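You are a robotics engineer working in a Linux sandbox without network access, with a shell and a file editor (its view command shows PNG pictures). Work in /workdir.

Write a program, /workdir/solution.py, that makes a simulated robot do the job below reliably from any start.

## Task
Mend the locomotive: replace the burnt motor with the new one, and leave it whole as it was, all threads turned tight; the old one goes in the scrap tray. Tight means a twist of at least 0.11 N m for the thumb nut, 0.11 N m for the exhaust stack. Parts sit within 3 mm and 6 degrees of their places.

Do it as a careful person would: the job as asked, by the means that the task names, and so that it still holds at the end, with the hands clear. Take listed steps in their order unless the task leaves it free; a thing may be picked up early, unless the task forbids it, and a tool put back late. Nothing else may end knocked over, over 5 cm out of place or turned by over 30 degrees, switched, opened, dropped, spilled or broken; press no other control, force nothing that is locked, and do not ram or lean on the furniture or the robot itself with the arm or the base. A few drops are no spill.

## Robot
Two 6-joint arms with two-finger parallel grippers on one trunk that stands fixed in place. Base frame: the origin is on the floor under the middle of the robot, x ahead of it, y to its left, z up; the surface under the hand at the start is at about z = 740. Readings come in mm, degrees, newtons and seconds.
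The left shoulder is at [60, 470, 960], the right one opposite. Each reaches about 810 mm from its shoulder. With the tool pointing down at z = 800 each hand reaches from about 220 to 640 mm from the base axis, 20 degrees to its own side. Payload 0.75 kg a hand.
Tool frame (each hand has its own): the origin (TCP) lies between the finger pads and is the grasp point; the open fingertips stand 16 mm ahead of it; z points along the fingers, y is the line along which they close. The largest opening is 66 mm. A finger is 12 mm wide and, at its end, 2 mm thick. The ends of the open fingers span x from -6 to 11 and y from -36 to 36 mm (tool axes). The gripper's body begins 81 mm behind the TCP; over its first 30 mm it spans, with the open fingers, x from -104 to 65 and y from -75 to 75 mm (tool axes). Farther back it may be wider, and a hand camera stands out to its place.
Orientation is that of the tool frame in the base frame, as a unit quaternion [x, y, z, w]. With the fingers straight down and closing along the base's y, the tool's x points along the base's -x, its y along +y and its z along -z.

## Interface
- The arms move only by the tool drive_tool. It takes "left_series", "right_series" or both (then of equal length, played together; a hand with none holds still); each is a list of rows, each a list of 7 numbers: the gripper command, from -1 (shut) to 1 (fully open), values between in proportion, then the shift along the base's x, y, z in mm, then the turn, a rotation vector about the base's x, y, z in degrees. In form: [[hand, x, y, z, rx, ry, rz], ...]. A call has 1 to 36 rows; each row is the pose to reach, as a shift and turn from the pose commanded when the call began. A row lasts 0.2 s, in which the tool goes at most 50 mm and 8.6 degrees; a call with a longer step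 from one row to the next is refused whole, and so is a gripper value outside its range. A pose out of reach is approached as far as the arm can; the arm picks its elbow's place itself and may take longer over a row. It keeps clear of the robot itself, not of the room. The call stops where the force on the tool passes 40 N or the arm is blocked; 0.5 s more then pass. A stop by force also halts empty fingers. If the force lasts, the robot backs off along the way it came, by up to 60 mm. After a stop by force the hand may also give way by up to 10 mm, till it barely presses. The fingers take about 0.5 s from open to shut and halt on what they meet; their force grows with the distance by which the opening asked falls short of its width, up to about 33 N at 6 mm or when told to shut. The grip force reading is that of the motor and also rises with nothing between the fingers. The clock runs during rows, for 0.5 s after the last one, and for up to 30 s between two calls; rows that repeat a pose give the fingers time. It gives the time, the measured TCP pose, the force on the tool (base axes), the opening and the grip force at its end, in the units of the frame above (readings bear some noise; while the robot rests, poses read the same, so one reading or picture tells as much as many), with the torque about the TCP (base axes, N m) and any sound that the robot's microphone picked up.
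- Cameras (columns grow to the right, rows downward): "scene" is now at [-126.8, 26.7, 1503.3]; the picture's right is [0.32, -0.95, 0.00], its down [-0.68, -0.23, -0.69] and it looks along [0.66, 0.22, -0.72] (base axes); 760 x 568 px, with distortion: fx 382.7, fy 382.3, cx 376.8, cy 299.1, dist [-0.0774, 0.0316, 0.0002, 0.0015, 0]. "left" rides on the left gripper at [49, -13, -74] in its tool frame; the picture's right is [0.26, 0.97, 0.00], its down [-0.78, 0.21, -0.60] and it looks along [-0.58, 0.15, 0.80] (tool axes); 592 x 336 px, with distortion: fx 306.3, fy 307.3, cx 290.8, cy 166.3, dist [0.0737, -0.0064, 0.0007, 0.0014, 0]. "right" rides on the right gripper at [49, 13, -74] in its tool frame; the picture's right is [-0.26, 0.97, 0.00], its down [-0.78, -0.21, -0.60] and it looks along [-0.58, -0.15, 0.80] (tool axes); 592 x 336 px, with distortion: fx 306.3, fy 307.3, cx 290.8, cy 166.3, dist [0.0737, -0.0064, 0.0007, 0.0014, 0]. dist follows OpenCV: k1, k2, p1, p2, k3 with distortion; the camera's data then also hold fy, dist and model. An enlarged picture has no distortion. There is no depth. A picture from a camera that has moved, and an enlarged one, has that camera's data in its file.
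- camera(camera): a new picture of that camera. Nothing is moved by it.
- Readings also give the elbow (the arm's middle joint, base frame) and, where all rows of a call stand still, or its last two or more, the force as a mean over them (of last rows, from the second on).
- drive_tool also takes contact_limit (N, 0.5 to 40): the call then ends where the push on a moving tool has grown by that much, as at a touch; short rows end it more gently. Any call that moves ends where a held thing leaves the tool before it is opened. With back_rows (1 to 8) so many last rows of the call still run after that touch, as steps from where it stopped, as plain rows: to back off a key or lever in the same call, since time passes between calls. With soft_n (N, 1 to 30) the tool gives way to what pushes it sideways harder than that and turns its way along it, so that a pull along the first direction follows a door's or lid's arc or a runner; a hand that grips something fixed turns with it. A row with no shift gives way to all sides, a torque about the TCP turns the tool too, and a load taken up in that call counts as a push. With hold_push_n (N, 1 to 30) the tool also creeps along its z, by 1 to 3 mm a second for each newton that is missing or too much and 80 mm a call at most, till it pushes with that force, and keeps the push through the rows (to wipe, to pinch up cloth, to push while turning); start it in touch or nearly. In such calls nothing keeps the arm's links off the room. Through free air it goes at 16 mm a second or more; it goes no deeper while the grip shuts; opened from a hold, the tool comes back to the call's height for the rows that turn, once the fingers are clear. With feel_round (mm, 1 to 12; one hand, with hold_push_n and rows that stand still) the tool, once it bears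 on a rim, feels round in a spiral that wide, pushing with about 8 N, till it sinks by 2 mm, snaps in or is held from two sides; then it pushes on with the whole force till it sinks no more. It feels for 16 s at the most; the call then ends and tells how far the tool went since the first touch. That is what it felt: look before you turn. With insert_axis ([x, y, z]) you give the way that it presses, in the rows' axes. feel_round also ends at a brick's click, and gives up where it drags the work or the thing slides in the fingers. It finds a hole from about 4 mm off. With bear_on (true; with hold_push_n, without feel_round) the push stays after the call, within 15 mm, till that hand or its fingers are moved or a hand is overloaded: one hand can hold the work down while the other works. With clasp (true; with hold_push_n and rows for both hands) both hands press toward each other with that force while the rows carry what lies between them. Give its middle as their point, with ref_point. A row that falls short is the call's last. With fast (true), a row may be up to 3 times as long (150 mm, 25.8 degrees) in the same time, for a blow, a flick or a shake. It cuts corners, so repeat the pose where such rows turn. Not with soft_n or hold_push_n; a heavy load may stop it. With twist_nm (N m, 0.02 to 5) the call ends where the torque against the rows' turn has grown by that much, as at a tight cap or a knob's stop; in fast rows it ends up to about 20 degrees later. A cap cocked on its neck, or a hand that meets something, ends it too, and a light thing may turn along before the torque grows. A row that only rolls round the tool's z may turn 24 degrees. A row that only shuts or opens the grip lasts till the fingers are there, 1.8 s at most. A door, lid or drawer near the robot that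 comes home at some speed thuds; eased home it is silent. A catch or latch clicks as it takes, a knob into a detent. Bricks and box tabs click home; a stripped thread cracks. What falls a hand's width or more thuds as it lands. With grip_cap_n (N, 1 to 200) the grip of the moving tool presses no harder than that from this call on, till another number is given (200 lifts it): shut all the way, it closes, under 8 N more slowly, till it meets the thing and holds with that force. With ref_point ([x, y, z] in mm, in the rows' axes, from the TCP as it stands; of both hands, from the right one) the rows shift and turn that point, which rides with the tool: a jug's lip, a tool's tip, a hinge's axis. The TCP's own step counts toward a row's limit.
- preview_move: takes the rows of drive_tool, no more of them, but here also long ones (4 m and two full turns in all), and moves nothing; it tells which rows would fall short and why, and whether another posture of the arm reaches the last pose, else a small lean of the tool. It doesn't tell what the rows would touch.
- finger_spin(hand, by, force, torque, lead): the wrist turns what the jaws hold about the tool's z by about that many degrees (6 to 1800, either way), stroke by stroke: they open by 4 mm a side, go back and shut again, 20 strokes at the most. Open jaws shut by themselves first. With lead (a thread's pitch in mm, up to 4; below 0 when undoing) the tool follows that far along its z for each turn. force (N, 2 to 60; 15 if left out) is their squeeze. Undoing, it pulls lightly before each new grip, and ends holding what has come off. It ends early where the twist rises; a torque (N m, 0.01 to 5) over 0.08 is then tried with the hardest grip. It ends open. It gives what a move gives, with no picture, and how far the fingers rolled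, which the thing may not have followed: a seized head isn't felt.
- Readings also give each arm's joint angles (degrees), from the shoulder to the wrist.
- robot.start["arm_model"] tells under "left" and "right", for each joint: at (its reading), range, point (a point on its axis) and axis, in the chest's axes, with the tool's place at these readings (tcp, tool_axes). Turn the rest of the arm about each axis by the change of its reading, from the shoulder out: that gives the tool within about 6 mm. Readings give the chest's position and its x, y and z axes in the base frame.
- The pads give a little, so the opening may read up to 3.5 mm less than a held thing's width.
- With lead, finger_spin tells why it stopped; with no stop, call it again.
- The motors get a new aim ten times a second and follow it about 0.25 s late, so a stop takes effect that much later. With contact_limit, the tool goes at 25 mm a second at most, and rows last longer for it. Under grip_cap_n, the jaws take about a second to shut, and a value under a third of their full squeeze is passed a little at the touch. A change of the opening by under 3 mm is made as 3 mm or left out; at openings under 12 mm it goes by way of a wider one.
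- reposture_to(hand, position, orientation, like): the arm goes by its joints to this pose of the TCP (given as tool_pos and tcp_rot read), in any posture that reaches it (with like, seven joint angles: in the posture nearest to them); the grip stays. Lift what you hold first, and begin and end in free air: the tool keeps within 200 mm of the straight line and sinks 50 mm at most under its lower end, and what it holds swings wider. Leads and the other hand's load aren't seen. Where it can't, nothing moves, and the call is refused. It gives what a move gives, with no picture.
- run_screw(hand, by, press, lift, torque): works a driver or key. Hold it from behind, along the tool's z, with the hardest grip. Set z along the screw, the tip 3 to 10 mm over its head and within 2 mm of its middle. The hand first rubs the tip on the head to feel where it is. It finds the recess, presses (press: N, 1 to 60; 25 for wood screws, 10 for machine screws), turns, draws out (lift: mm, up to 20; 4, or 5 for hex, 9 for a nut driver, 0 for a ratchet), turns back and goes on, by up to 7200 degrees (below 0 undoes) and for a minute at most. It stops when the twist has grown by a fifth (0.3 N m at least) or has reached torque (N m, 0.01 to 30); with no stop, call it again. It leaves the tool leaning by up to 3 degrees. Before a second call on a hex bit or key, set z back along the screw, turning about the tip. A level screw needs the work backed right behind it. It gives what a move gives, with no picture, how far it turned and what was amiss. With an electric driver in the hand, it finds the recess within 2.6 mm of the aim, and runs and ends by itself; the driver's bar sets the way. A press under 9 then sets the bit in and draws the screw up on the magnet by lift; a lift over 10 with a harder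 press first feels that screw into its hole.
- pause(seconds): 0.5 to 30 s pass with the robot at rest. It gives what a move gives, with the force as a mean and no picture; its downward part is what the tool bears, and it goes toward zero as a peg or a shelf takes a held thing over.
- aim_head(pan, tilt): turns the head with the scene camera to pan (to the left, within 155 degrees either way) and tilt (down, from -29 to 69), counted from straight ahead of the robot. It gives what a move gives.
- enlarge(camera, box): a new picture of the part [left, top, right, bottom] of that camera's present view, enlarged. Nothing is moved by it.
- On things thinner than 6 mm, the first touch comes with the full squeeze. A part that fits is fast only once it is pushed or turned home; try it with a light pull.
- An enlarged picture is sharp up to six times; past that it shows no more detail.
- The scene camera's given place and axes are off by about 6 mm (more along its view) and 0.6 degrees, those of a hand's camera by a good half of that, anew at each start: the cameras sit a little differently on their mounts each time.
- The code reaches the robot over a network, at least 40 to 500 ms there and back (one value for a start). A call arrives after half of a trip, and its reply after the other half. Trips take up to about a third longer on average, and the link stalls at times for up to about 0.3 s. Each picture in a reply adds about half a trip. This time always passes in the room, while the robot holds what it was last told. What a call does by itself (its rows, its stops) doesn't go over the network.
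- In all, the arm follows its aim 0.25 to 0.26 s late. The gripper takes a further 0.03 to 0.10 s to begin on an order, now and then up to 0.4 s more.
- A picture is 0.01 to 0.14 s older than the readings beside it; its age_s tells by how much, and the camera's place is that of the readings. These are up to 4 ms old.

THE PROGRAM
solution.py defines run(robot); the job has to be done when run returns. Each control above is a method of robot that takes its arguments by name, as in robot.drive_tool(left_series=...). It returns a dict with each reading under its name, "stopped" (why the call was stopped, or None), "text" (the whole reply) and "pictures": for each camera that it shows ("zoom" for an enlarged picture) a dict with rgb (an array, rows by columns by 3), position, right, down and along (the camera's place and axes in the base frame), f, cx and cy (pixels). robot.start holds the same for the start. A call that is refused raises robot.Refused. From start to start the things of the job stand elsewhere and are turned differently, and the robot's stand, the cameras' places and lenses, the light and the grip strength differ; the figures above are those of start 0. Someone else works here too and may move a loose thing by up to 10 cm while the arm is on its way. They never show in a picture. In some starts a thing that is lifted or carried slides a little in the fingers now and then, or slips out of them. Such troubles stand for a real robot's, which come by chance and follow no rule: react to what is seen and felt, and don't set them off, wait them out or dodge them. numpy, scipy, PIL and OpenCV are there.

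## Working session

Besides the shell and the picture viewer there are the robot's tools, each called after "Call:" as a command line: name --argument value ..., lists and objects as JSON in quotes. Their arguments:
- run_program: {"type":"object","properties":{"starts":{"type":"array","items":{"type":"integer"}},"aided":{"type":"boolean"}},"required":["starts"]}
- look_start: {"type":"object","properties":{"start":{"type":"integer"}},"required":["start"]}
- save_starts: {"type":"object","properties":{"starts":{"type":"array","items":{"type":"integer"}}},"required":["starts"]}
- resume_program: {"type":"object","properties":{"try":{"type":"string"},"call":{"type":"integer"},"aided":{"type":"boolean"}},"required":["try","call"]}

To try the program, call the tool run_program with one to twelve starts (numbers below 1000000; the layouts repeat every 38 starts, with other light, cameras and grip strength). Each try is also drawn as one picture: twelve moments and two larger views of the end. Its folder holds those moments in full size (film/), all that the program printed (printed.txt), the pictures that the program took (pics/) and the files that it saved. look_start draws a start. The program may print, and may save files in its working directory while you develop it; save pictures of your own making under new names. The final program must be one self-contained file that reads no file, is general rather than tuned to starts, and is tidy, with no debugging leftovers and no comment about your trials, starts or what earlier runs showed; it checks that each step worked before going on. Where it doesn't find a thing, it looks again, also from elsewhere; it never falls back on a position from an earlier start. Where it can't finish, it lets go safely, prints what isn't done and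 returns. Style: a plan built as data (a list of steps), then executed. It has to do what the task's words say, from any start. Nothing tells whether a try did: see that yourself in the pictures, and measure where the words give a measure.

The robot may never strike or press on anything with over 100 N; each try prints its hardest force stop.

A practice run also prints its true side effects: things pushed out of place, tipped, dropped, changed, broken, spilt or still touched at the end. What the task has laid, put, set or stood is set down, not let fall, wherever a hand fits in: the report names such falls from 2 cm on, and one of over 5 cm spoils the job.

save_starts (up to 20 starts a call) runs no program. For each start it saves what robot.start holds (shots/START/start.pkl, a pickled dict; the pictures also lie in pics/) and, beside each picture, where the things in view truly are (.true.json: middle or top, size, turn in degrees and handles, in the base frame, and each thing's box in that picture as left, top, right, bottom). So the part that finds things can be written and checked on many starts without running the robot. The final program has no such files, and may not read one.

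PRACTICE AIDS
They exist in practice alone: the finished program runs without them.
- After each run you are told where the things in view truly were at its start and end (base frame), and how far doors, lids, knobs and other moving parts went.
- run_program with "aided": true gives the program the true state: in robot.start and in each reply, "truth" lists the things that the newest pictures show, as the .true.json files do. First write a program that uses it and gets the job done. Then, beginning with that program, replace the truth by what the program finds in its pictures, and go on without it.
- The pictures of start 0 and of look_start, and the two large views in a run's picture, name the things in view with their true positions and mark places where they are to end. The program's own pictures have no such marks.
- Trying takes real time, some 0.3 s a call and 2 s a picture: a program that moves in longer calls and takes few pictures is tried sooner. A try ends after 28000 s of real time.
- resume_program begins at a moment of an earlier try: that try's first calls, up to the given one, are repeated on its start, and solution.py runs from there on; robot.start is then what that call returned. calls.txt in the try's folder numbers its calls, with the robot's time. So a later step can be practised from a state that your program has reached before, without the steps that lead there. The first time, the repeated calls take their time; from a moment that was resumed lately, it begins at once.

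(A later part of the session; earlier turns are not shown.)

```bash
cd /workdir; cat dev/job.py | head -520
```

```text
from world import *
import copy


# ---------------------------------------------------------------- ways to move

REACH, FULL_REACH = 585.0, 595.0        # from shoulder to wrist: with ease, and at most
PITCHES = [sign * pitch for pitch in (0, 6, 12, 18, 26, 34, 42, 50, 64, 78, 90) for sign in (1, -1)][1:]
STROKE = 153.0              # the last joint turns a thread from this angle to its opposite
SKEW = 0.955                # the angle between the tool's z and the line from the wrist to the pads
RESISTING, TIGHT, ENOUGH = 0.1, 0.21, 0.15      # N m: a thread begins to bear; it is tight; it will do where the fingers slip
FREE_HEIGHT = 4.5           # how far over its place a part rests on its thread's start
ATTEMPTS = 5


def lattice(x, y, z, spacing):
    axes = [np.linspace(low, high, math.ceil((high - low) / spacing) + 1) for low, high in (x, y, z)]
    return np.stack(np.meshgrid(*axes), -1).reshape(-1, 3)


FINGER_POINTS = np.vstack([lattice(x, y, (z, z), 7) for z, x, y in (
    (16, (-0.5, 9.4), (0, 2)), (5, (-5, 12), (1, 7)), (-7, (-9, 14), (2, 12)), (-18, (-13, 17), (3, 17)),
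    (-30, (-17, 19), (4, 22)), (-43, (-22, 25), (4, 46)), (-56, (-27, 27), (5, 46)), (-70, (-32, 26), (5, 45)))])
BODY_POINTS = np.vstack([lattice((-104, 65), (-75, 75), (z, z), 14) for z in (-81, -111)] + [lattice((30, 74), (-38, 38), (-74, -56), 18)])


def gripper_points(gap):
    return np.vstack([(FINGER_POINTS + (0, gap / 2, 0)) * (1, s, 1) for s in (-1, 1)] + [BODY_POINTS])


def box_distance(points, bounds):
    return np.linalg.norm(np.maximum(np.maximum(bounds[0] - points, points - bounds[1]), 0), axis=-1)


def rolled(grasp, angle):
    """A grasp turned about the line from the wrist to the pads."""
    return grasp @ twist(np.r_[0, 0, 0, rot((0, SKEW, 0)) @ (0, 0, angle)], PAD)


class Planner:
    """Chooses hands, grasps, resting places and ways."""

    def __init__(self, world):
        self.world = world

    def clearance(self, points, without=None):
        """How far each point is from the nearest thing."""
        distances = [box_distance(points, bounds) for bounds in FIXED_BOXES] + [box_distance(apply(self.world.hands[0].frame, points), TRUNK)]
        distances += [box_distance(apply(inv(T), points), PARTS[name].bounds) for name, T in self.world.at.items() if name != without]
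        return np.min(distances, axis=0)

    def allows(self, hand, tool, name):
        """Whether the hand can open, close and lift the part at this pose."""
        part = PARTS[name]
        if abs(tool[2, 1]) > 0.25 or max(hand.stretch(tool), hand.stretch(raised(tool, part.lift))) > REACH:
            return False
        points = gripper_points(part.opening)
        if (self.clearance(apply(tool, points), name) < 0.01 + 0.08 * (16 - points[:, 2])).any():
            return False
        try:
            return abs(hand.joints_for(tool)[5]) < 165
        except Trouble:
            return False

    def poses_allowed(self, hand, name, grasp, places):
        """Those poses of a part, at the first place that has any, in which the hand can hold it; the easiest first."""
        for place in places:
            poses = [T for T in turned(place, PARTS[name]) if self.allows(hand, T @ grasp, name)]
            if poses:
                return sorted(poses, key=lambda T: abs(hand.joints_for(T @ grasp)[5]))
        return []

    def transfer(self, name, source, places):
        """The hand, the most upright grasp (a tool pose in the part's frame) and the part's two poses for a move, or None."""
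        part = PARTS[name]
        tilts = [math.degrees(math.acos(min(1, T[2, 2]))) for T in (source, places[0])]
        for pitch in sorted(PITCHES, key=lambda pitch: max(abs(abs(pitch) - tilt) for tilt in tilts)):
            for hand in sorted(self.world.hands, key=lambda hand: np.linalg.norm(hand.shoulder - source[:3, 3])):
                for spin in part.spins:
                    grasp = pose((0, 0, part.hold), downward(spin) @ rot((0, pitch, 0))) @ pose(-PAD)
                    starts = self.poses_allowed(hand, name, grasp, [source])
                    ends = starts and self.poses_allowed(hand, name, grasp, places)
                    if ends:
                        return hand, grasp, starts[0], ends[0]
        return None

    def onto_stud(self, name, source):
        """The same for the move of a threaded part to its place, gripped for the first stroke."""
        hand, grasp = self.screwing(name)
        starts = self.poses_allowed(hand, name, rolled(grasp, -STROKE), [source])
        return (hand, rolled(grasp, -STROKE), starts[0], pose(PARTS[name].place)) if starts else None

    def stopover(self, name, plan_from):
        """A move to a resting pose on the board from which a plan can be made."""
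        for spot in self.spots(name)[:60:4]:
            for T in resting_poses(PARTS[name]):
                move = plan_from(spot @ T) and self.transfer(name, self.world.at[name], [spot @ T])
                if move:
                    return move
        raise Trouble(f"no hand can move the {name}")

    def spots(self, name):
        """Places on the board for a part: the roomy ones first, and of those the near ones."""
        bounds = PARTS[name].bounds
        spots = lattice(np.add(BOARD_X, (12, -12)) - bounds[:, 0], np.add(BOARD_Y, (12, -12)) - bounds[:, 1], (BOARD_TOP, BOARD_TOP), 15)
        others = [(FIXED_BOXES[1], 40), (FIXED_BOXES[2], 60 + 0.6 * bounds[1, 2])]
        for other, T in self.world.at.items():
            if other != name and other not in self.world.fitted:
                corners = apply(T, PARTS[other].shape.corners)
                tallest = max(bounds[1, 2], corners[:, 2].max() - BOARD_TOP)
                others.append((np.array([corners.min(0), corners.max(0)]), (60 if other in ("tray", "new motor") else 30) + 0.6 * tallest))
        room = np.min([box_distance(spots[:, :2], (area - bounds[::-1])[:, :2]) / wanted for area, wanted in others], axis=0)
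        in_view = apply(self.world.hands[0].frame, spots)[:, 0] + bounds[0, 0] > TRUNK[1, 0] + 45
        cost = np.linalg.norm(spots - PARTS[name].place, axis=1) + 600 * np.maximum(1 - room, 0) + 0.5 * np.maximum(spots[:, 0], -60)
        return [pose(spots[k]) for k in np.argsort(cost) if room[k] > 0.35 and in_view[k]]

    def spot_for(self, hand, name, grasp):
        """The part's pose at the best spot at which this grasp can stand it."""
        poses = self.poses_allowed(hand, name, grasp, self.spots(name))
        if not poses:
            raise Trouble(f"there is no room for the {name}")
        return poses[0]

    def screwing(self, name):
        """The hand for a threaded part, and its grasp in the middle of a stroke: upright, or leant as far as reach asks."""
        part = PARTS[name]
        hand = min(self.world.hands, key=lambda hand: np.linalg.norm(hand.shoulder - part.place))
        away = part.place - hand.shoulder
        for lean in np.arange(0, 15, 0.5):
            turn = downward(math.degrees(math.atan2(away[1], away[0]))) @ rot((0, -lean - SKEW, 0))
            grasp = pose((0, 0, part.hold + 0.12 * lean), turn) @ pose(-PAD)
            if hand.stretch(raised(pose(part.place) @ grasp, part.entry + 2)) < FULL_REACH:
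                return hand, grasp
        raise Trouble(f"no hand reaches the {name}")

    def way(self, hand, T):
        """The corners of the lowest way to T that goes up, across and down, clear of everything."""
        points = gripper_points(hand.gap)
        if self.world.held:
            _, name, grip = self.world.held
            points = np.vstack([points, apply(grip, lattice(*PARTS[name].bounds.T, 12))])
        start = hand.pose
        for level in np.arange(max(start[2, 3], T[2, 3]), 1150, 15):
            up, over = (raised(end, level - end[2, 3]) for end in (start, T))
            path = hand.line(hand.joints_for(up), over, 18)
            if all(self.clearance(apply(hand.pose_at(q), points)).min() > 12 for q in path):
                return [corner for corner, end in ((up, start), (over, T)) if corner[2, 3] > end[2, 3] + 2] + [T]
        raise Trouble("there is no clear way")

    def viewpoint(self, hand, T, target):
        """The pose at or beside T from which the camera tells best where the target on the locomotive is."""
        view, rated = copy.copy(hand.last_view), []
        for shift in lattice((-65, 65), (-65, 65), (0, 0), 65):
            tool = pose(shift) @ T
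            things = self.world.things(hand, tool)
            view.pose = tool @ hand.mount
            points, normal, _, _ = outline(view, list(things.values()), [k for k, name in enumerate(things) if name in self.world.loco], 10)
            J = jacobian(view, points, normal, target) if len(points) else np.zeros((0, 6))
            doubt = math.sqrt(np.trace(np.linalg.inv(J.T @ J / 9 + np.eye(6) / 9)[:3, :3]))
            rated.append((doubt + 0.003 * np.linalg.norm(shift) + 0.2 * max(0, hand.stretch(tool) - FULL_REACH), tool))
        return min(rated, key=lambda r: r[0])[1]


# ---------------------------------------------------------------- the work

class Mender:
    """The steps of the job. Each of them can be taken up again from wherever it broke off."""

    def __init__(self, robot):
        self.troubles = (Trouble, robot.Refused)
        self.hands = [Hand(robot, name) for name in ("left", "right")]
        self.world = World(robot, self.hands)
        self.planner = Planner(self.world)
        self.undone = {name: 0.0 for name, part in PARTS.items() if part.thread}      # degrees from tight

    def travel(self, hand, T):
        for corner in self.planner.way(hand, T):
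            hand.move(corner)

    def rest_pose(self, hand):
        return inv(hand.frame) @ pose((330, 500 * hand.side, 1060), downward())

    def busy_hands(self):
        return [hand for hand in self.hands if np.linalg.norm(offset(hand.pose, self.rest_pose(hand))[:3]) > 40]

    def rest(self):
        for hand in self.busy_hands():
            self.travel(hand, self.rest_pose(hand))
            hand.restate()

    # ---- taking and leaving

    def take(self, hand, name, T, grasp):
        """Close the fingers on a part that is at T."""
        part, world = PARTS[name], self.world
        over = apply(T, part.shape.corners)[:, 2].max() - apply(T, (0, 0, part.hold))[2] + 26
        hand.set_gap(part.opening)
        self.travel(hand, raised(T @ grasp, over))
        for _ in range(3):
            if name in world.fitted:
                world.take_bearings(hand)
            else:
                T = world.sight_loose(hand, hand.view(), name, T)
            miss = offset(hand.pose, raised(T @ grasp, over))
            if np.linalg.norm(miss[:2]) < 4 and np.linalg.norm(miss[3:]) < 1.2:
                break
            hand.move(raised(T @ grasp, over))
        world.at[name] = T
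        goal = apply(T @ grasp, PAD)
        hand.ease(goal + (0, 0, over - 8), PAD, 1.0, 0.1)
        hand.plumb(goal, PAD, 7)
        self.close_on(hand, name, goal)

    def close_on(self, hand, name, goal):
        hand.ease(goal, PAD, 1.0, 0.5)
        hand.set_gap(0)
        if not -4 < hand.gap - PARTS[name].width < 1.5:
            raise Trouble(f"the fingers did not close on the {name}")

    def pick_up(self, hand, name):
        """Lift a gripped part straight up, till it is clear."""
        world, start = self.world, hand.pose
        height = PARTS[name].lift if world.on_chassis(name) else 25
        world.held = hand, name, inv(start) @ world.at.pop(name)
        world.fitted.discard(name)
        hand.plumb(apply(start, PAD) + (0, 0, 16), PAD, 6)
        hand.move(raised(start, height), 12)

    def release(self, T):
        """Let go of the held part, which rests at T, and rise clear of it."""
        hand, name, _ = self.world.held
        self.world.held, self.world.at[name] = None, T
        self.withdraw(hand, name)

    def withdraw(self, hand, name):
        hand.set_gap(PARTS[name].opening)
        top = apply(self.world.at[name], PARTS[name].shape.corners)[:, 2].max()
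        hand.move(raised(hand.pose, top - apply(hand.pose, PAD)[2] + 26), 10)

    def fetch(self, name, plan_from):
        """Pick up a part as planned from where it is, if need be by way of a stopover; returns its planned end pose."""
        for _ in range(3):
            plan = plan_from(self.world.at[name])
            hand, grasp, start, end = plan or self.planner.stopover(name, plan_from)
            self.take(hand, name, start, grasp)
            self.pick_up(hand, name)
            if plan:
                return end
            self.set_down(end)
            self.rest()
            self.world.survey()
        raise Trouble(f"the {name} does not lie right for any hand")

    def set_down(self, T, onto=None):
        """Stand the held part at T, on the board or on a loose thing."""
        world = self.world
        hand, name, grip = world.held
        self.travel(hand, raised(T @ inv(grip), 30))
        view = hand.view()
        world.sight_held(view)
        if onto:
            world.sight_loose(hand, view, onto, world.at[onto])
        grip = world.held[2]
        hand.move(raised(T @ inv(grip), 7), 8)
        hand.press(3, 1.2)
        if (hand.pose @ grip)[2, 3] > T[2, 3] + 6:
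            raise Trouble(f"the {name} does not come down")
        self.release(T)

    def hover(self, T, height, within):
        """Hold the part at this height over its place, where its pose is T."""
        for _ in range(3):
            hand, _, grip = self.world.held
            hand.move(raised(T @ inv(grip), height), 12)
            self.world.sight_over_place()
            miss = offset(hand.pose @ self.world.held[2], T)
            if np.linalg.norm(miss[:2]) < within and np.linalg.norm(miss[3:5]) < 1.8 and abs(miss[5]) < 0.3 * within:
                return

    def seat(self, T):
        """Bring the held part down onto its place, where its pose is T."""
        world = self.world
        hand, name, grip = world.held
        part = PARTS[name]
        key = apply(T, part.key)
        home = key + (0, 0, FREE_HEIGHT if part.thread else 0)
        self.travel(hand, self.planner.viewpoint(hand, raised(T @ inv(grip), part.lift), key))
        world.sight_held(world.take_bearings(hand))
        self.hover(T, part.lift, 4)
        for _ in range(3):
            self.hover(T, part.entry + 10, 2.5)
            point = apply(world.held[2], part.key)
            hand.ease(key + (0, 0, part.entry + 5), point, 0.35, 0.1)
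            hand.plumb(home + (0, 0, 1), point, 3.5)
            for force, options in ((4, {}), (6, dict(feel_round=3))):
                hand.press(force, 1.2, **options)
                if apply(hand.pose, point)[2] < home[2] + 2.8:
                    return
            hand.plumb(apply(hand.pose, point) + (0, 0, 10), point)
        raise Trouble(f"the {name} does not go home")

    # ---- threads

    def stroke(self, hand, name, angle, **options):
        """Turn the gripped part about its thread, as far as the last joint allows; positive angles tighten."""
        start = hand.rolled
        end = np.clip(start + angle, -STROKE - 5, STROKE + 5)
        try:
            hand.roll(np.add(PARTS[name].place, (0, 0, PARTS[name].hold)), end - start, 17, **options)
        finally:
            self.undone[name] = max(0, self.undone[name] + start - hand.rolled)

    def regrip(self, hand, name, grasp, angle):
        """Take a new grip of a threaded part, rolled by this angle from the middle of the stroke."""
        goal = apply(raised(pose(PARTS[name].place) @ grasp, 1.2), PAD)
        hand.set_gap(PARTS[name].opening)
        hand.ease(goal, PAD, 2.0, 1.0)
        hand.roll(apply(hand.pose, PAD), angle - hand.rolled, 24)
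        self.close_on(hand, name, goal)

    def unscrew(self, hand, name, grasp):
        """Turn a threaded part till it is free of its stud; the last stroke begins where the thread still holds."""
        part = PARTS[name]
        self.take(hand, name, pose(part.place), rolled(grasp, STROKE))
        for _ in range(16):
            remaining = part.thread - self.undone[name]
            self.stroke(hand, name, -min(2 * STROKE, remaining if remaining > 40 else math.inf))
            if self.undone[name] > part.thread + 1.6 * STROKE and self.comes_off(hand, name):
                return
            self.regrip(hand, name, grasp, STROKE)
        raise Trouble(f"the {name} does not come off")

    def comes_off(self, hand, name):
        """Lift a little: whether the gripped part leaves the chassis behind. If not, it is set back."""
        start, grip = apply(hand.pose, PAD), inv(hand.pose) @ raised(pose(PARTS[name].place), FREE_HEIGHT)
        hand.plumb(start + (0, 0, 6), PAD, 3)
        try:
            if self.world.height_over_place(hand, name, grip) > FREE_HEIGHT + 2.5:
                self.world.at[name] = hand.pose @ grip
                return True
        except Trouble as trouble:
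            print(f"Unsure whether the {name} is free: {trouble}.")
        hand.plumb(start, PAD, 3.5)
        return False

    def tighten(self, hand, name, grasp):
        """Turn a threaded part on; whether it came tight."""
        running = [0.12]
        for _ in range(13):
            self.stroke(hand, name, 2 * STROKE, twist_nm=RESISTING)
            resists = hand.stopped or hand.torque > np.median(running) + RESISTING
            if not resists:
                running.append(hand.torque)
            self.regrip(hand, name, grasp, -STROKE)
            if resists:
                if self.nip_up(hand, name, np.median(running)):
                    return True
                self.regrip(hand, name, grasp, -STROKE)
        return False

    def nip_up(self, hand, name, running):
        """Turn on in small steps; whether the twist, less that of free running, grew to that of a tight thread."""
        peak = 0.0
        for step in range(16):
            self.stroke(hand, name, 4 if step < 3 else 8)
            torque = hand.torque - running
            peak = max(peak, torque)
            if peak > TIGHT or (peak > ENOUGH and torque < peak - 0.08):
                return True
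            if step > 5 and peak < 0.5 * RESISTING:
                break
        return peak > ENOUGH

    # ---- the steps

    def get_ready(self, _):
        for hand in self.busy_hands():
            hand.move(self.rest_pose(hand))
            hand.restate()
        self.world.find_loco()
        self.world.survey()
        for hand in self.hands:
            hand.set_gap(OPEN_GAP)
            self.travel(hand, pose((-150, 210 * hand.side, 900), downward()))
            self.world.calibrate(hand)
            for x, y, z, yaw in ((-130, 110, 960, -30), (-90, 40, 950, 0)):
                hand.move(pose((x, y * hand.side, z), downward(yaw * hand.side)))
                self.world.take_bearings(hand)
            self.rest()

    def set_aside(self, name):
        if not self.world.on_chassis(name):
            return
        spots = self.planner.spots(name)
        if name in self.undone and name in self.world.fitted:
            hand, grasp = self.planner.screwing(name)
            end = self.planner.spot_for(hand, name, rolled(grasp, -STROKE))
            self.unscrew(hand, name, grasp)
            self.pick_up(hand, name)
        else:
            end = self.fetch(name, lambda source: self.planner.transfer(name, source, spots))
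        self.set_down(end)

    def scrap(self, name):
        if "tray" not in self.world.at:
            self.look_for("tray")
        places = [self.world.at["tray"] @ pose((0, 0, TRAY_FLOOR))]
        if name not in self.world.scrapped:
            self.set_down(self.fetch(name, lambda source: self.planner.transfer(name, source, places)), "tray")
            self.rest()
        if not self.world.check_scrapped(name):
            raise Trouble(f"the {name} is not seen in the tray")

    def put_on(self, name):
        if name not in self.world.fitted:
            end = self.fetch(name, lambda source: self.planner.transfer(name, source, [pose(PARTS[name].place)]))
            self.seat(end)
            self.release(end)
            self.rest()
        if not self.world.check_fitted(name):
            raise Trouble(f"the {name} is not seen in its place")

    def screw_on(self, name):
        part, world = PARTS[name], self.world
        hand, grasp = self.planner.screwing(name)
        if name in world.fitted:
            self.take(hand, name, pose(part.place), rolled(grasp, -STROKE))
        else:
            self.seat(self.fetch(name, lambda source: self.planner.onto_stud(name, source)))
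            world.held, world.at[name], self.undone[name] = None, pose(part.place), part.thread
            world.fitted.add(name)
        tight = self.tighten(hand, name, grasp)
        self.withdraw(hand, name)
        self.rest()
        if not tight or (self.undone[name] > 0.15 * part.thread and not world.check_fitted(name)):
            self.set_aside(name)
            raise Trouble(f"the {name} does not screw home")

    # ---- when things go wrong

    def look_for(self, name):
        """Search with the hands' cameras for a part that the scene camera does not show."""
        for hand in self.hands:
            for x, y, yaw in ((-60, 330, -90), (-150, 240, 0), (-150, 60, 0), (-60, 120, 90)):
                self.travel(hand, pose((x, y * hand.side, 990), downward(yaw * hand.side)))
                hand.set_gap(OPEN_GAP)
                if self.world.search([hand.view()], name):
                    return self.rest()
            self.rest()
        raise Trouble(f"the {name} is not to be found")

    def free_hands(self, name):
        """Stand a held part on the board, open the fingers and bring the hands to rest."""
        world = self.world
        if world.held and world.held[0].holds:
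            hand, _, grip = world.held
            hand.move(raised(hand.pose, PARTS[name].lift), 8)
            if "tray" not in world.at:
                world.survey()
            self.set_down(self.planner.spot_for(hand, name, inv(grip)))
        world.held = None
        for hand in self.busy_hands():
            hand.set_gap(PARTS[name].opening if name in PARTS else OPEN_GAP)
            hand.move(raised(hand.pose, 50), 12)
        self.rest()

    def recover(self, name):
        """Free the hands, and see anew where the part and all else is."""
        world = self.world
        self.free_hands(name)
        if name not in PARTS:
            return
        world.fitted.discard(name)
        world.survey()
        if name not in world.at and not (name == "burnt motor" and world.check_scrapped(name)):
            self.look_for(name)
        if name in self.undone and world.off_place(name) < 7:
            world.at[name] = pose(PARTS[name].place)
            world.fitted.add(name)
        elif name not in world.scrapped and world.off_place(name) < 4:
            world.check_fitted(name)

    def perform(self, action, name):
        """Do a step; after a trouble, sort things out and try again."""
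        for attempt in range(ATTEMPTS):
            try:
                if attempt:
                    self.recover(name)
                if name in PARTS and name not in {*self.world.at, *self.world.scrapped}:
                    self.look_for(name)
                action(self, name)
                self.rest()
                return self.world.survey()
            except self.troubles as trouble:
                print(f"Trouble with the {name}: {trouble}.")
        raise Trouble(f"giving up on the {name}")

    def let_go(self, name):
        """Leave things safe: put down what is held, if need be where it is, and take the hands away."""
        for _ in range(2):
            try:
                return self.free_hands(name)
            except self.troubles:
                if self.world.held:
                    hand, self.world.held = self.world.held[0], None
                    hand.lower_till_touch()


PLAN = [
    (Mender.get_ready, "locomotive"),
    (Mender.set_aside, "cab"),
    (Mender.set_aside, "stack"),
    (Mender.set_aside, "bonnet"),
    (Mender.set_aside, "rear nut"),
    (Mender.set_aside, "front nut"),
    (Mender.set_aside, "ballast"),
    (Mender.scrap, "burnt motor"),
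    (Mender.put_on, "new motor"),
    (Mender.put_on, "ballast"),
    (Mender.screw_on, "front nut"),
```

```bash
cd /workdir; tail -20 dev/job.py; cat dev/world.py
```

```text
    (Mender.put_on, "new motor"),
    (Mender.put_on, "ballast"),
    (Mender.screw_on, "front nut"),
    (Mender.screw_on, "rear nut"),
    (Mender.put_on, "bonnet"),
    (Mender.screw_on, "stack"),
    (Mender.put_on, "cab"),
]


def run(robot):
    mender = Mender(robot)
    for index, (action, name) in enumerate(PLAN):
        try:
            mender.perform(action, name)
        except Trouble:
            mender.let_go(name)
            print("Not done:", "; ".join(f"{action.__name__.replace('_', ' ')}: {name}" for action, name in PLAN[index:]))
            return
    print("The motor is replaced and the locomotive is whole again.")
from arm import *
from parts import *


# ---------------------------------------------------------------- what is where

PLANAR = np.array([1, 1, 0.02, 0.01, 0.01, 1])
SEEN, GLIMPSED = 0.45, 0.35         # shares of a thing's outline that a picture has to show


def match(view, things, names, pivot, sigma, **options):
    """Fit the named things, as one rigid group, to the picture."""
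    return fit(view, list(things.values()), [k for k, name in enumerate(things) if name in names], pivot, sigma, **options)


def fingers(tool, gap):
    return {s: (shape, tool @ pose((0, s * gap / 2, 0))) for s, shape in FINGERS.items()}


def frame_round(view, point, radius):
    """A box of the picture that holds a ball round the point."""
    size = np.array([view.width, view.height])
    half = size * np.clip(radius * view.f / np.linalg.norm(point - view.pose[:3, 3]) / view.width, 1 / 12, 0.5)
    middle = np.clip(view.project(point), half, size - half)
    return [round(v) for v in (*(middle - half), *(middle + half))]


def peaks(view, colour, radius, background, allowed, count=4):
    """The patches that look most like this colour would on grey, as (likeness, middle); their radius is in pixels."""
    wanted = tones(colour) - tones(GREY)
    miss = np.linalg.norm((view.tones - background - wanted) * (0.5, 1, 1), axis=2) / np.linalg.norm(wanted * (0.5, 1, 1))
    likeness = cv2.GaussianBlur((np.exp(-2 * miss ** 2) * allowed).astype(np.float32), (0, 0), radius / 2)
    tops = np.argwhere((likeness == cv2.dilate(likeness, np.ones((2 * int(radius) + 1,) * 2))) & (likeness > 0.15))
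    return sorted(((likeness[y, x], (x, y)) for y, x in tops), reverse=True)[:count]


def turned(T, part):
    """The poses in which a part looks as it does at T."""
    return [T @ pose(rotation=rot((0, 0, yaw))) for yaw in part.likeness]


def resting_poses(part):
    """How a part can rest with its mark over the origin of a level surface."""
    turns = [rot((0, 0, yaw)) for yaw in range(0, part.likeness[1] if len(part.likeness) > 1 else 360, 30)]
    if part.likeness == ROUND and part.bounds[1, 2] > 2 * part.width / 1.5:
        turns += [rot((0, 0, yaw)) @ rot((0, 90, 0)) for yaw in ROUND]
    return [pose((*-(R @ part.mark)[:2], -(part.shape.corners @ R[2]).min()), R) for R in turns]


class World:
    """Where the things are, in the work frame, and the ways to see it."""

    def __init__(self, robot, hands):
        self.robot, self.hands = robot, hands
        self.at = {name: pose(part.place) for name, part in PARTS.items() if name not in ("new motor", "tray")}
        self.fitted = set(self.at)      # the parts that sit in their places on the chassis
        self.scrapped = set()           # the parts that lie in the tray
        self.held = None                # (hand, name, the part's pose in the tool frame)
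        self.scene = None               # the scene camera's whole view

    def things(self, hand=None, tool=None):
        things = {"board": (BOARD, np.eye(4)), "chassis": (CHASSIS, np.eye(4))}
        things.update({name: (PARTS[name].shape, T) for name, T in self.at.items()})
        if hand:
            tool = hand.pose if tool is None else tool
            things.update(fingers(tool, hand.gap))
            if self.held:
                things[self.held[1]] = (PARTS[self.held[1]].shape, tool @ self.held[2])
        return things

    @property
    def loco(self):
        return {"chassis", *self.fitted}

    # ---- with the scene camera

    def close_up(self, point, radius):
        box = frame_round(self.scene, np.asarray(point, float), radius)
        view = View(self.robot.enlarge(camera="scene", box=box)["pictures"]["zoom"])
        view.pose = self.scene.pose
        return view

    def move_frame(self, motion):
        self.scene.pose = inv(motion) @ self.scene.pose
        for hand in self.hands:
            hand.frame = hand.frame @ motion

    def find_loco(self):
        """Find the locomotive, and lay the work frame on it."""
        for pan, tilt in ((0, 52), (25, 48), (-25, 48)):
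            self.robot.aim_head(pan=pan, tilt=tilt)
            self.scene = View(self.robot.camera(camera="scene")["pictures"]["scene"])
            pixels = np.stack(np.meshgrid(np.arange(self.scene.width), np.arange(self.scene.height)), -1)
            below = self.scene.on_level(pixels, 830).reshape(*pixels.shape[:2], 3)
            in_reach = (np.abs(below[..., :2] - (430, 0)) < (230, 400)).all(-1)
            radius = 40 * self.scene.f / 900
            for _, (x, y) in peaks(self.scene, GREEN, radius, np.median(self.scene.tones, axis=(0, 1)), in_reach):
                view = self.close_up(below[y, x], 330)
                for yaw in sorted(ROUND, key=lambda yaw: min(yaw, 360 - yaw)):
                    frame = pose((*below[y, x, :2], 0), rot((0, 0, yaw)))
                    view.pose = inv(frame) @ self.scene.pose
                    found = match(view, self.things(), self.loco | {"board"}, (0, 0, 800), (40, 40, 8, 0.5, 0.5, 12),
                                  reach=70, turns=(-12, -6, 0, 6, 12))
                    if found.score > GLIMPSED - 0.1:
                        self.move_frame(frame @ twist(found.x * (1, 1, 0, 0, 0, 1), np.zeros(3)))
                        found = match(self.close_up((0, 0, 780), 330), self.things(), self.loco | {"board"}, (0, 0, 780),
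                                      (6, 6, 6, 0.6, 0.6, 0.6), reach=20)
                        self.scene.pose = inv(found.motion) @ self.scene.pose
                        return
        raise Trouble("the locomotive is not to be seen")

    def follow_loco(self, view):
        """Keep the work frame on the locomotive, should it have been moved with or on its board."""
        for spread, options in ((4, dict(reach=12)), (50, dict(reach=180, turns=range(-15, 16, 5), tries=6))):
            found = match(view, self.things(), self.loco | {"board"}, (0, 0, 780), spread * PLANAR * (1, 1, 1, 1, 1, 0.25), **options)
            if found.score > GLIMPSED:
                self.move_frame(found.motion)
                view.pose = self.scene.pose
                found = match(view, self.things(), self.loco, (0, 0, 790), 2 * PLANAR, reach=12)
                return self.move_frame(found.motion if found.score > GLIMPSED else np.eye(4))
        raise Trouble("the board is not where it was")

    def survey(self):
        """See where the loose things lie now. One that is found nowhere is taken to be hidden where it was."""
        tiles = {y: self.close_up((-30, y, 760), 220) for y in (0, -230, 230)}
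        self.follow_loco(tiles[0])
        for view in tiles.values():
            view.pose = self.scene.pose
        loose, unseen = set(PARTS) - self.fitted - self.scrapped - {self.held and self.held[1]}, {}
        for name in sorted(loose & set(self.at)):
            view = tiles[min(tiles, key=lambda y: abs(y - self.at[name][1, 3]))]
            score, T = self.confirm(view, name, self.at[name])
            if score < GLIMPSED:
                unseen[name] = self.at.pop(name)
            else:
                self.at[name] = T
        for name in sorted(loose - set(self.at), reverse=True):
            if not self.search(tiles.values(), name) and name in unseen:
                self.at[name] = unseen[name]

    def confirm(self, view, name, T, spread=6.0):
        """How well a part is seen to rest near T, and its pose there."""
        part = PARTS[name]
        things = {**self.things(), name: (part.shape, T)}
        middle = apply(T, part.mark)
        turns = (0,) if part.likeness == ROUND and abs(T[2, 2]) > 0.9 else (-2 * spread, 0, 2 * spread)
        reach = 2 * spread * view.f / np.linalg.norm(middle - view.pose[:3, 3])
        found = match(view, things, {name}, middle, spread * PLANAR, reach=reach, turns=turns)
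        return (found.score if found.count > 15 else 0.0), found.motion @ T

    def search(self, views, name):
        """Look for a loose part in these pictures: on the bare board, in its place, then on other tops. Notes it if it is found."""
        best = GLIMPSED
        for guesses in (self.guesses(views, name, [GREY]), self.guesses_in_place(views, name), self.guesses(views, name, TOP_COLOURS)):
            for view, poses in guesses:
                for T in poses:
                    score, T = self.confirm(view, name, T, 8.0)
                    if score > best and self.is_free(name, T):
                        best, self.at[name] = score, T
                if best > SEEN:
                    return True
        return best > GLIMPSED

    def guesses(self, views, name, colours):
        """For the patches in a part's colour on the tops that have these colours: the picture, and how the part might rest there."""
        part, bodies, patches = PARTS[name], [body for other, body in self.things().items() if other != name], []
        for view in views:
            small = np.stack(np.meshgrid(np.arange(2, view.width, 4), np.arange(2, view.height, 4)), -1)
            shades = cast(bodies, view.pose[:3, 3], view.rays(small))[1].reshape(*small.shape[:2], 3)
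            board, tops = ((np.abs(shades[:, :, None] - among).max(-1) < 1).any(-1) for among in ([GREY], colours))
            if board.sum() > 200:
                background = np.median(view.tones[2::4, 2::4][board], axis=0)
                tops = cv2.resize(tops.astype(np.uint8), (view.width, view.height), interpolation=cv2.INTER_NEAREST)
                radius = 0.4 * np.ptp(part.bounds, axis=0).min() * view.f * -view.pose[2, 2] / (view.pose[2, 3] - BOARD_TOP)
                patches += [(likeness, pixel, view) for likeness, pixel in peaks(view, part.colour, radius, background, tops)]
        for _, pixel, view in sorted(patches, key=lambda patch: -patch[0])[:6]:
            poses = [pose((*view.on_level(pixel, level + apply(T, part.mark)[2])[0, :2], level)) @ T
                     for level in TOP_LEVELS for T in resting_poses(part)]
            yield view, [T for T in poses if self.is_borne(name, T)]

    def guesses_in_place(self, views, name):
        if PARTS[name].place:
            yield from ((view, [pose(PARTS[name].place)]) for view in views if view.inside(view.project(PARTS[name].place), 60))

    def is_borne(self, name, T):
        """Whether there is a top right under a part at T."""
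        bodies = [body for other, body in self.things().items() if other != name]
        depth = cast(bodies, np.r_[apply(T, PARTS[name].mark)[:2], 1000], np.array([[0, 0, -1.0]]))[0][0]
        return abs(1000 - depth - apply(T, PARTS[name].shape.corners)[:, 2].min()) < 1.5

    def is_free(self, name, T):
        """Whether a part at T is not just another one that is known to be there."""
        marks = [apply(at, PARTS[other].mark) for other, at in self.at.items() if other != name]
        return np.linalg.norm(np.subtract(marks, apply(T, PARTS[name].mark)), axis=1).min() > 14

    def off_place(self, name):
        """How far across a part is from its place on the chassis."""
        return np.linalg.norm((self.at[name][:3, 3] - PARTS[name].place)[:2])

    def on_chassis(self, name):
        return self.at[name][2, 3] > BOARD_TOP + 22

    def check_fitted(self, name):
        """Count a part as fitted if it is seen in its place."""
        view = self.close_up((0, 0, 810), 170)
        self.follow_loco(view)
        view.pose = self.scene.pose
        place = min(turned(pose(PARTS[name].place), PARTS[name]), key=lambda T: abs(offset(T, self.at[name])[5]))
        score, seen = self.confirm(view, name, place, 3.0)
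        miss = offset(place, seen)
        if score < GLIMPSED or np.linalg.norm(miss[:2]) > 2.4 or abs(miss[5]) > 3:
            return False
        self.at[name] = place
        self.fitted.add(name)
        return True

    def check_scrapped(self, name):
        """Count a part as scrapped if something dark is seen in the red tray."""
        if "tray" not in self.at:
            return False
        tray = self.at["tray"]
        view = self.close_up(tray[:3, 3], 110)
        inside = np.stack(np.meshgrid(np.arange(-40, 41), np.arange(-50, 51), [22]), -1)[:, :, 0]
        redness = sample(view.tones, view.project(apply(tray, inside)))[..., 1]
        if np.mean(redness < 0.5 * np.median(redness)) > 0.025:
            self.scrapped.add(name)
        return name in self.scrapped

    # ---- with a hand's camera

    def calibrate(self, hand):
        """Find how the camera sits on the hand, from the fingers in its picture."""
        view = hand.view()
        view.pose = hand.stated_mount
        things = {**fingers(np.eye(4), hand.gap), "backdrop": (BACKDROP, np.eye(4))}
        found = match(view, things, set(FINGERS), (0, 0, 0), (3, 3, 3, 0.3, 0.3, 0.3), reach=30)
        if found.score < 0.7:
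            raise Trouble(f"the {hand.name} camera does not show its fingers")
        hand.mount = inv(found.motion) @ hand.stated_mount

    def sight_loco(self, hand, view, things, needed=True):
        """The locomotive's motion against where the hand takes it to be."""
        sigma = 1.5 * np.maximum(np.sqrt(np.diag(hand.pose_doubt())), (1, 1, 1, 0.4, 0.4, 0.4))
        pivot = hand.pose[:3, 3]
        found = match(view, things, self.loco, pivot, sigma, reach=15, tries=2)
        if needed and found.score < SEEN:
            wide = match(view, things, self.loco | {"board"}, pivot, np.maximum(sigma, (6, 6, 6, 2, 2, 2)),
                         reach=45, turns=(-6, -4, -2, 0, 2, 4, 6), tries=5)
            found = max(found, wide, key=lambda f: f.score)
        if needed and found.score < GLIMPSED:
            raise Trouble(f"the {hand.name} camera does not find the locomotive")
        return found

    def take_bearings(self, hand, needed=True):
        """Correct the hand's pose by what its camera sees of the locomotive; a held part may hide it where it is not needed."""
        view = hand.view()
        found = self.sight_loco(hand, view, self.things(hand), needed)
        if found.score > GLIMPSED and found.count > 60:
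            hand.learn(inv(found.motion) @ hand.pose, found.info)
        view.pose = hand.pose @ hand.mount
        return view

    def sight(self, hand, view, name, T, sigma):
        """The fit of a part near T to a picture that may show the hand's fingers, or None."""
        part = PARTS[name]
        middle = apply(T, (0, 0, part.hold))
        reach = 3 * sigma[0] * view.f / np.linalg.norm(middle - view.pose[:3, 3])
        found = match(view, {**self.things(hand), name: (part.shape, T)}, {name}, middle, sigma, reach=reach, turns=(-sigma[5], 0, sigma[5]))
        return found if found.score > GLIMPSED - 0.07 and found.count > 25 else None

    def sight_loose(self, hand, view, name, T):
        """The pose of a loose part that should be near T; if it is not there, its place is forgotten."""
        tilt = 3 if T[2, 3] > BOARD_TOP + 20 else 0.7
        found = self.sight(hand, view, name, T, (4, 4, 2.5, tilt, tilt, 4))
        if not found:
            del self.at[name]
            raise Trouble(f"the {name} is not where it was")
        return found.motion @ T

    def sight_held(self, view):
        """See how the held part sits in the fingers; returns the covariance of that."""
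        hand, name, grip = self.held
        tilt = 0.7 if PARTS[name].thread else 4
        found = self.sight(hand, view, name, hand.pose @ grip, (2.5, 2.5, 2.5, tilt, tilt, tilt))
        if not found:
            return np.diag([4, 4, 4, 1, 1, 1.0])
        self.held = hand, name, inv(hand.pose) @ found.motion @ hand.pose @ grip
        return found.doubt(view)

    def sight_over_place(self):
        """See where the held part hangs over the locomotive, with the hand's camera and the scene camera."""
        hand = self.held[0]
        doubt = self.sight_held(self.take_bearings(hand, needed=False)) + hand.pose_doubt()
        _, name, grip = self.held
        view = self.close_up((0, 0, 840), 150)
        loco = match(view, self.things(hand), self.loco, (0, 0, 790), 2 * PLANAR, reach=8)
        view.pose = inv(loco.motion) @ view.pose
        found = self.sight(hand, view, name, hand.pose @ grip, (2, 2, 2, 0.7, 0.7, 1.5))
        if found and loco.score > GLIMPSED - 0.07:
            x = doubt @ np.linalg.solve(doubt + found.doubt(view), found.x)
            self.held = hand, name, inv(hand.pose) @ twist(x, found.pivot) @ hand.pose @ grip

    def height_over_place(self, hand, name, grip):
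        """How far a gripped part is seen to be over its place, be the locomotive lifted along or not."""
        view, T = hand.view(), hand.pose @ grip
        found = self.sight(hand, view, name, T, (2, 2, 2, 0.7, 0.7, 0.7))
        things = self.things(hand)
        things["gripped"] = things.pop(name)[0], T
        loco = self.sight_loco(hand, view, things)
        return (inv(loco.motion) @ (found.motion @ T if found else T))[2, 3] - PARTS[name].place[2]
```

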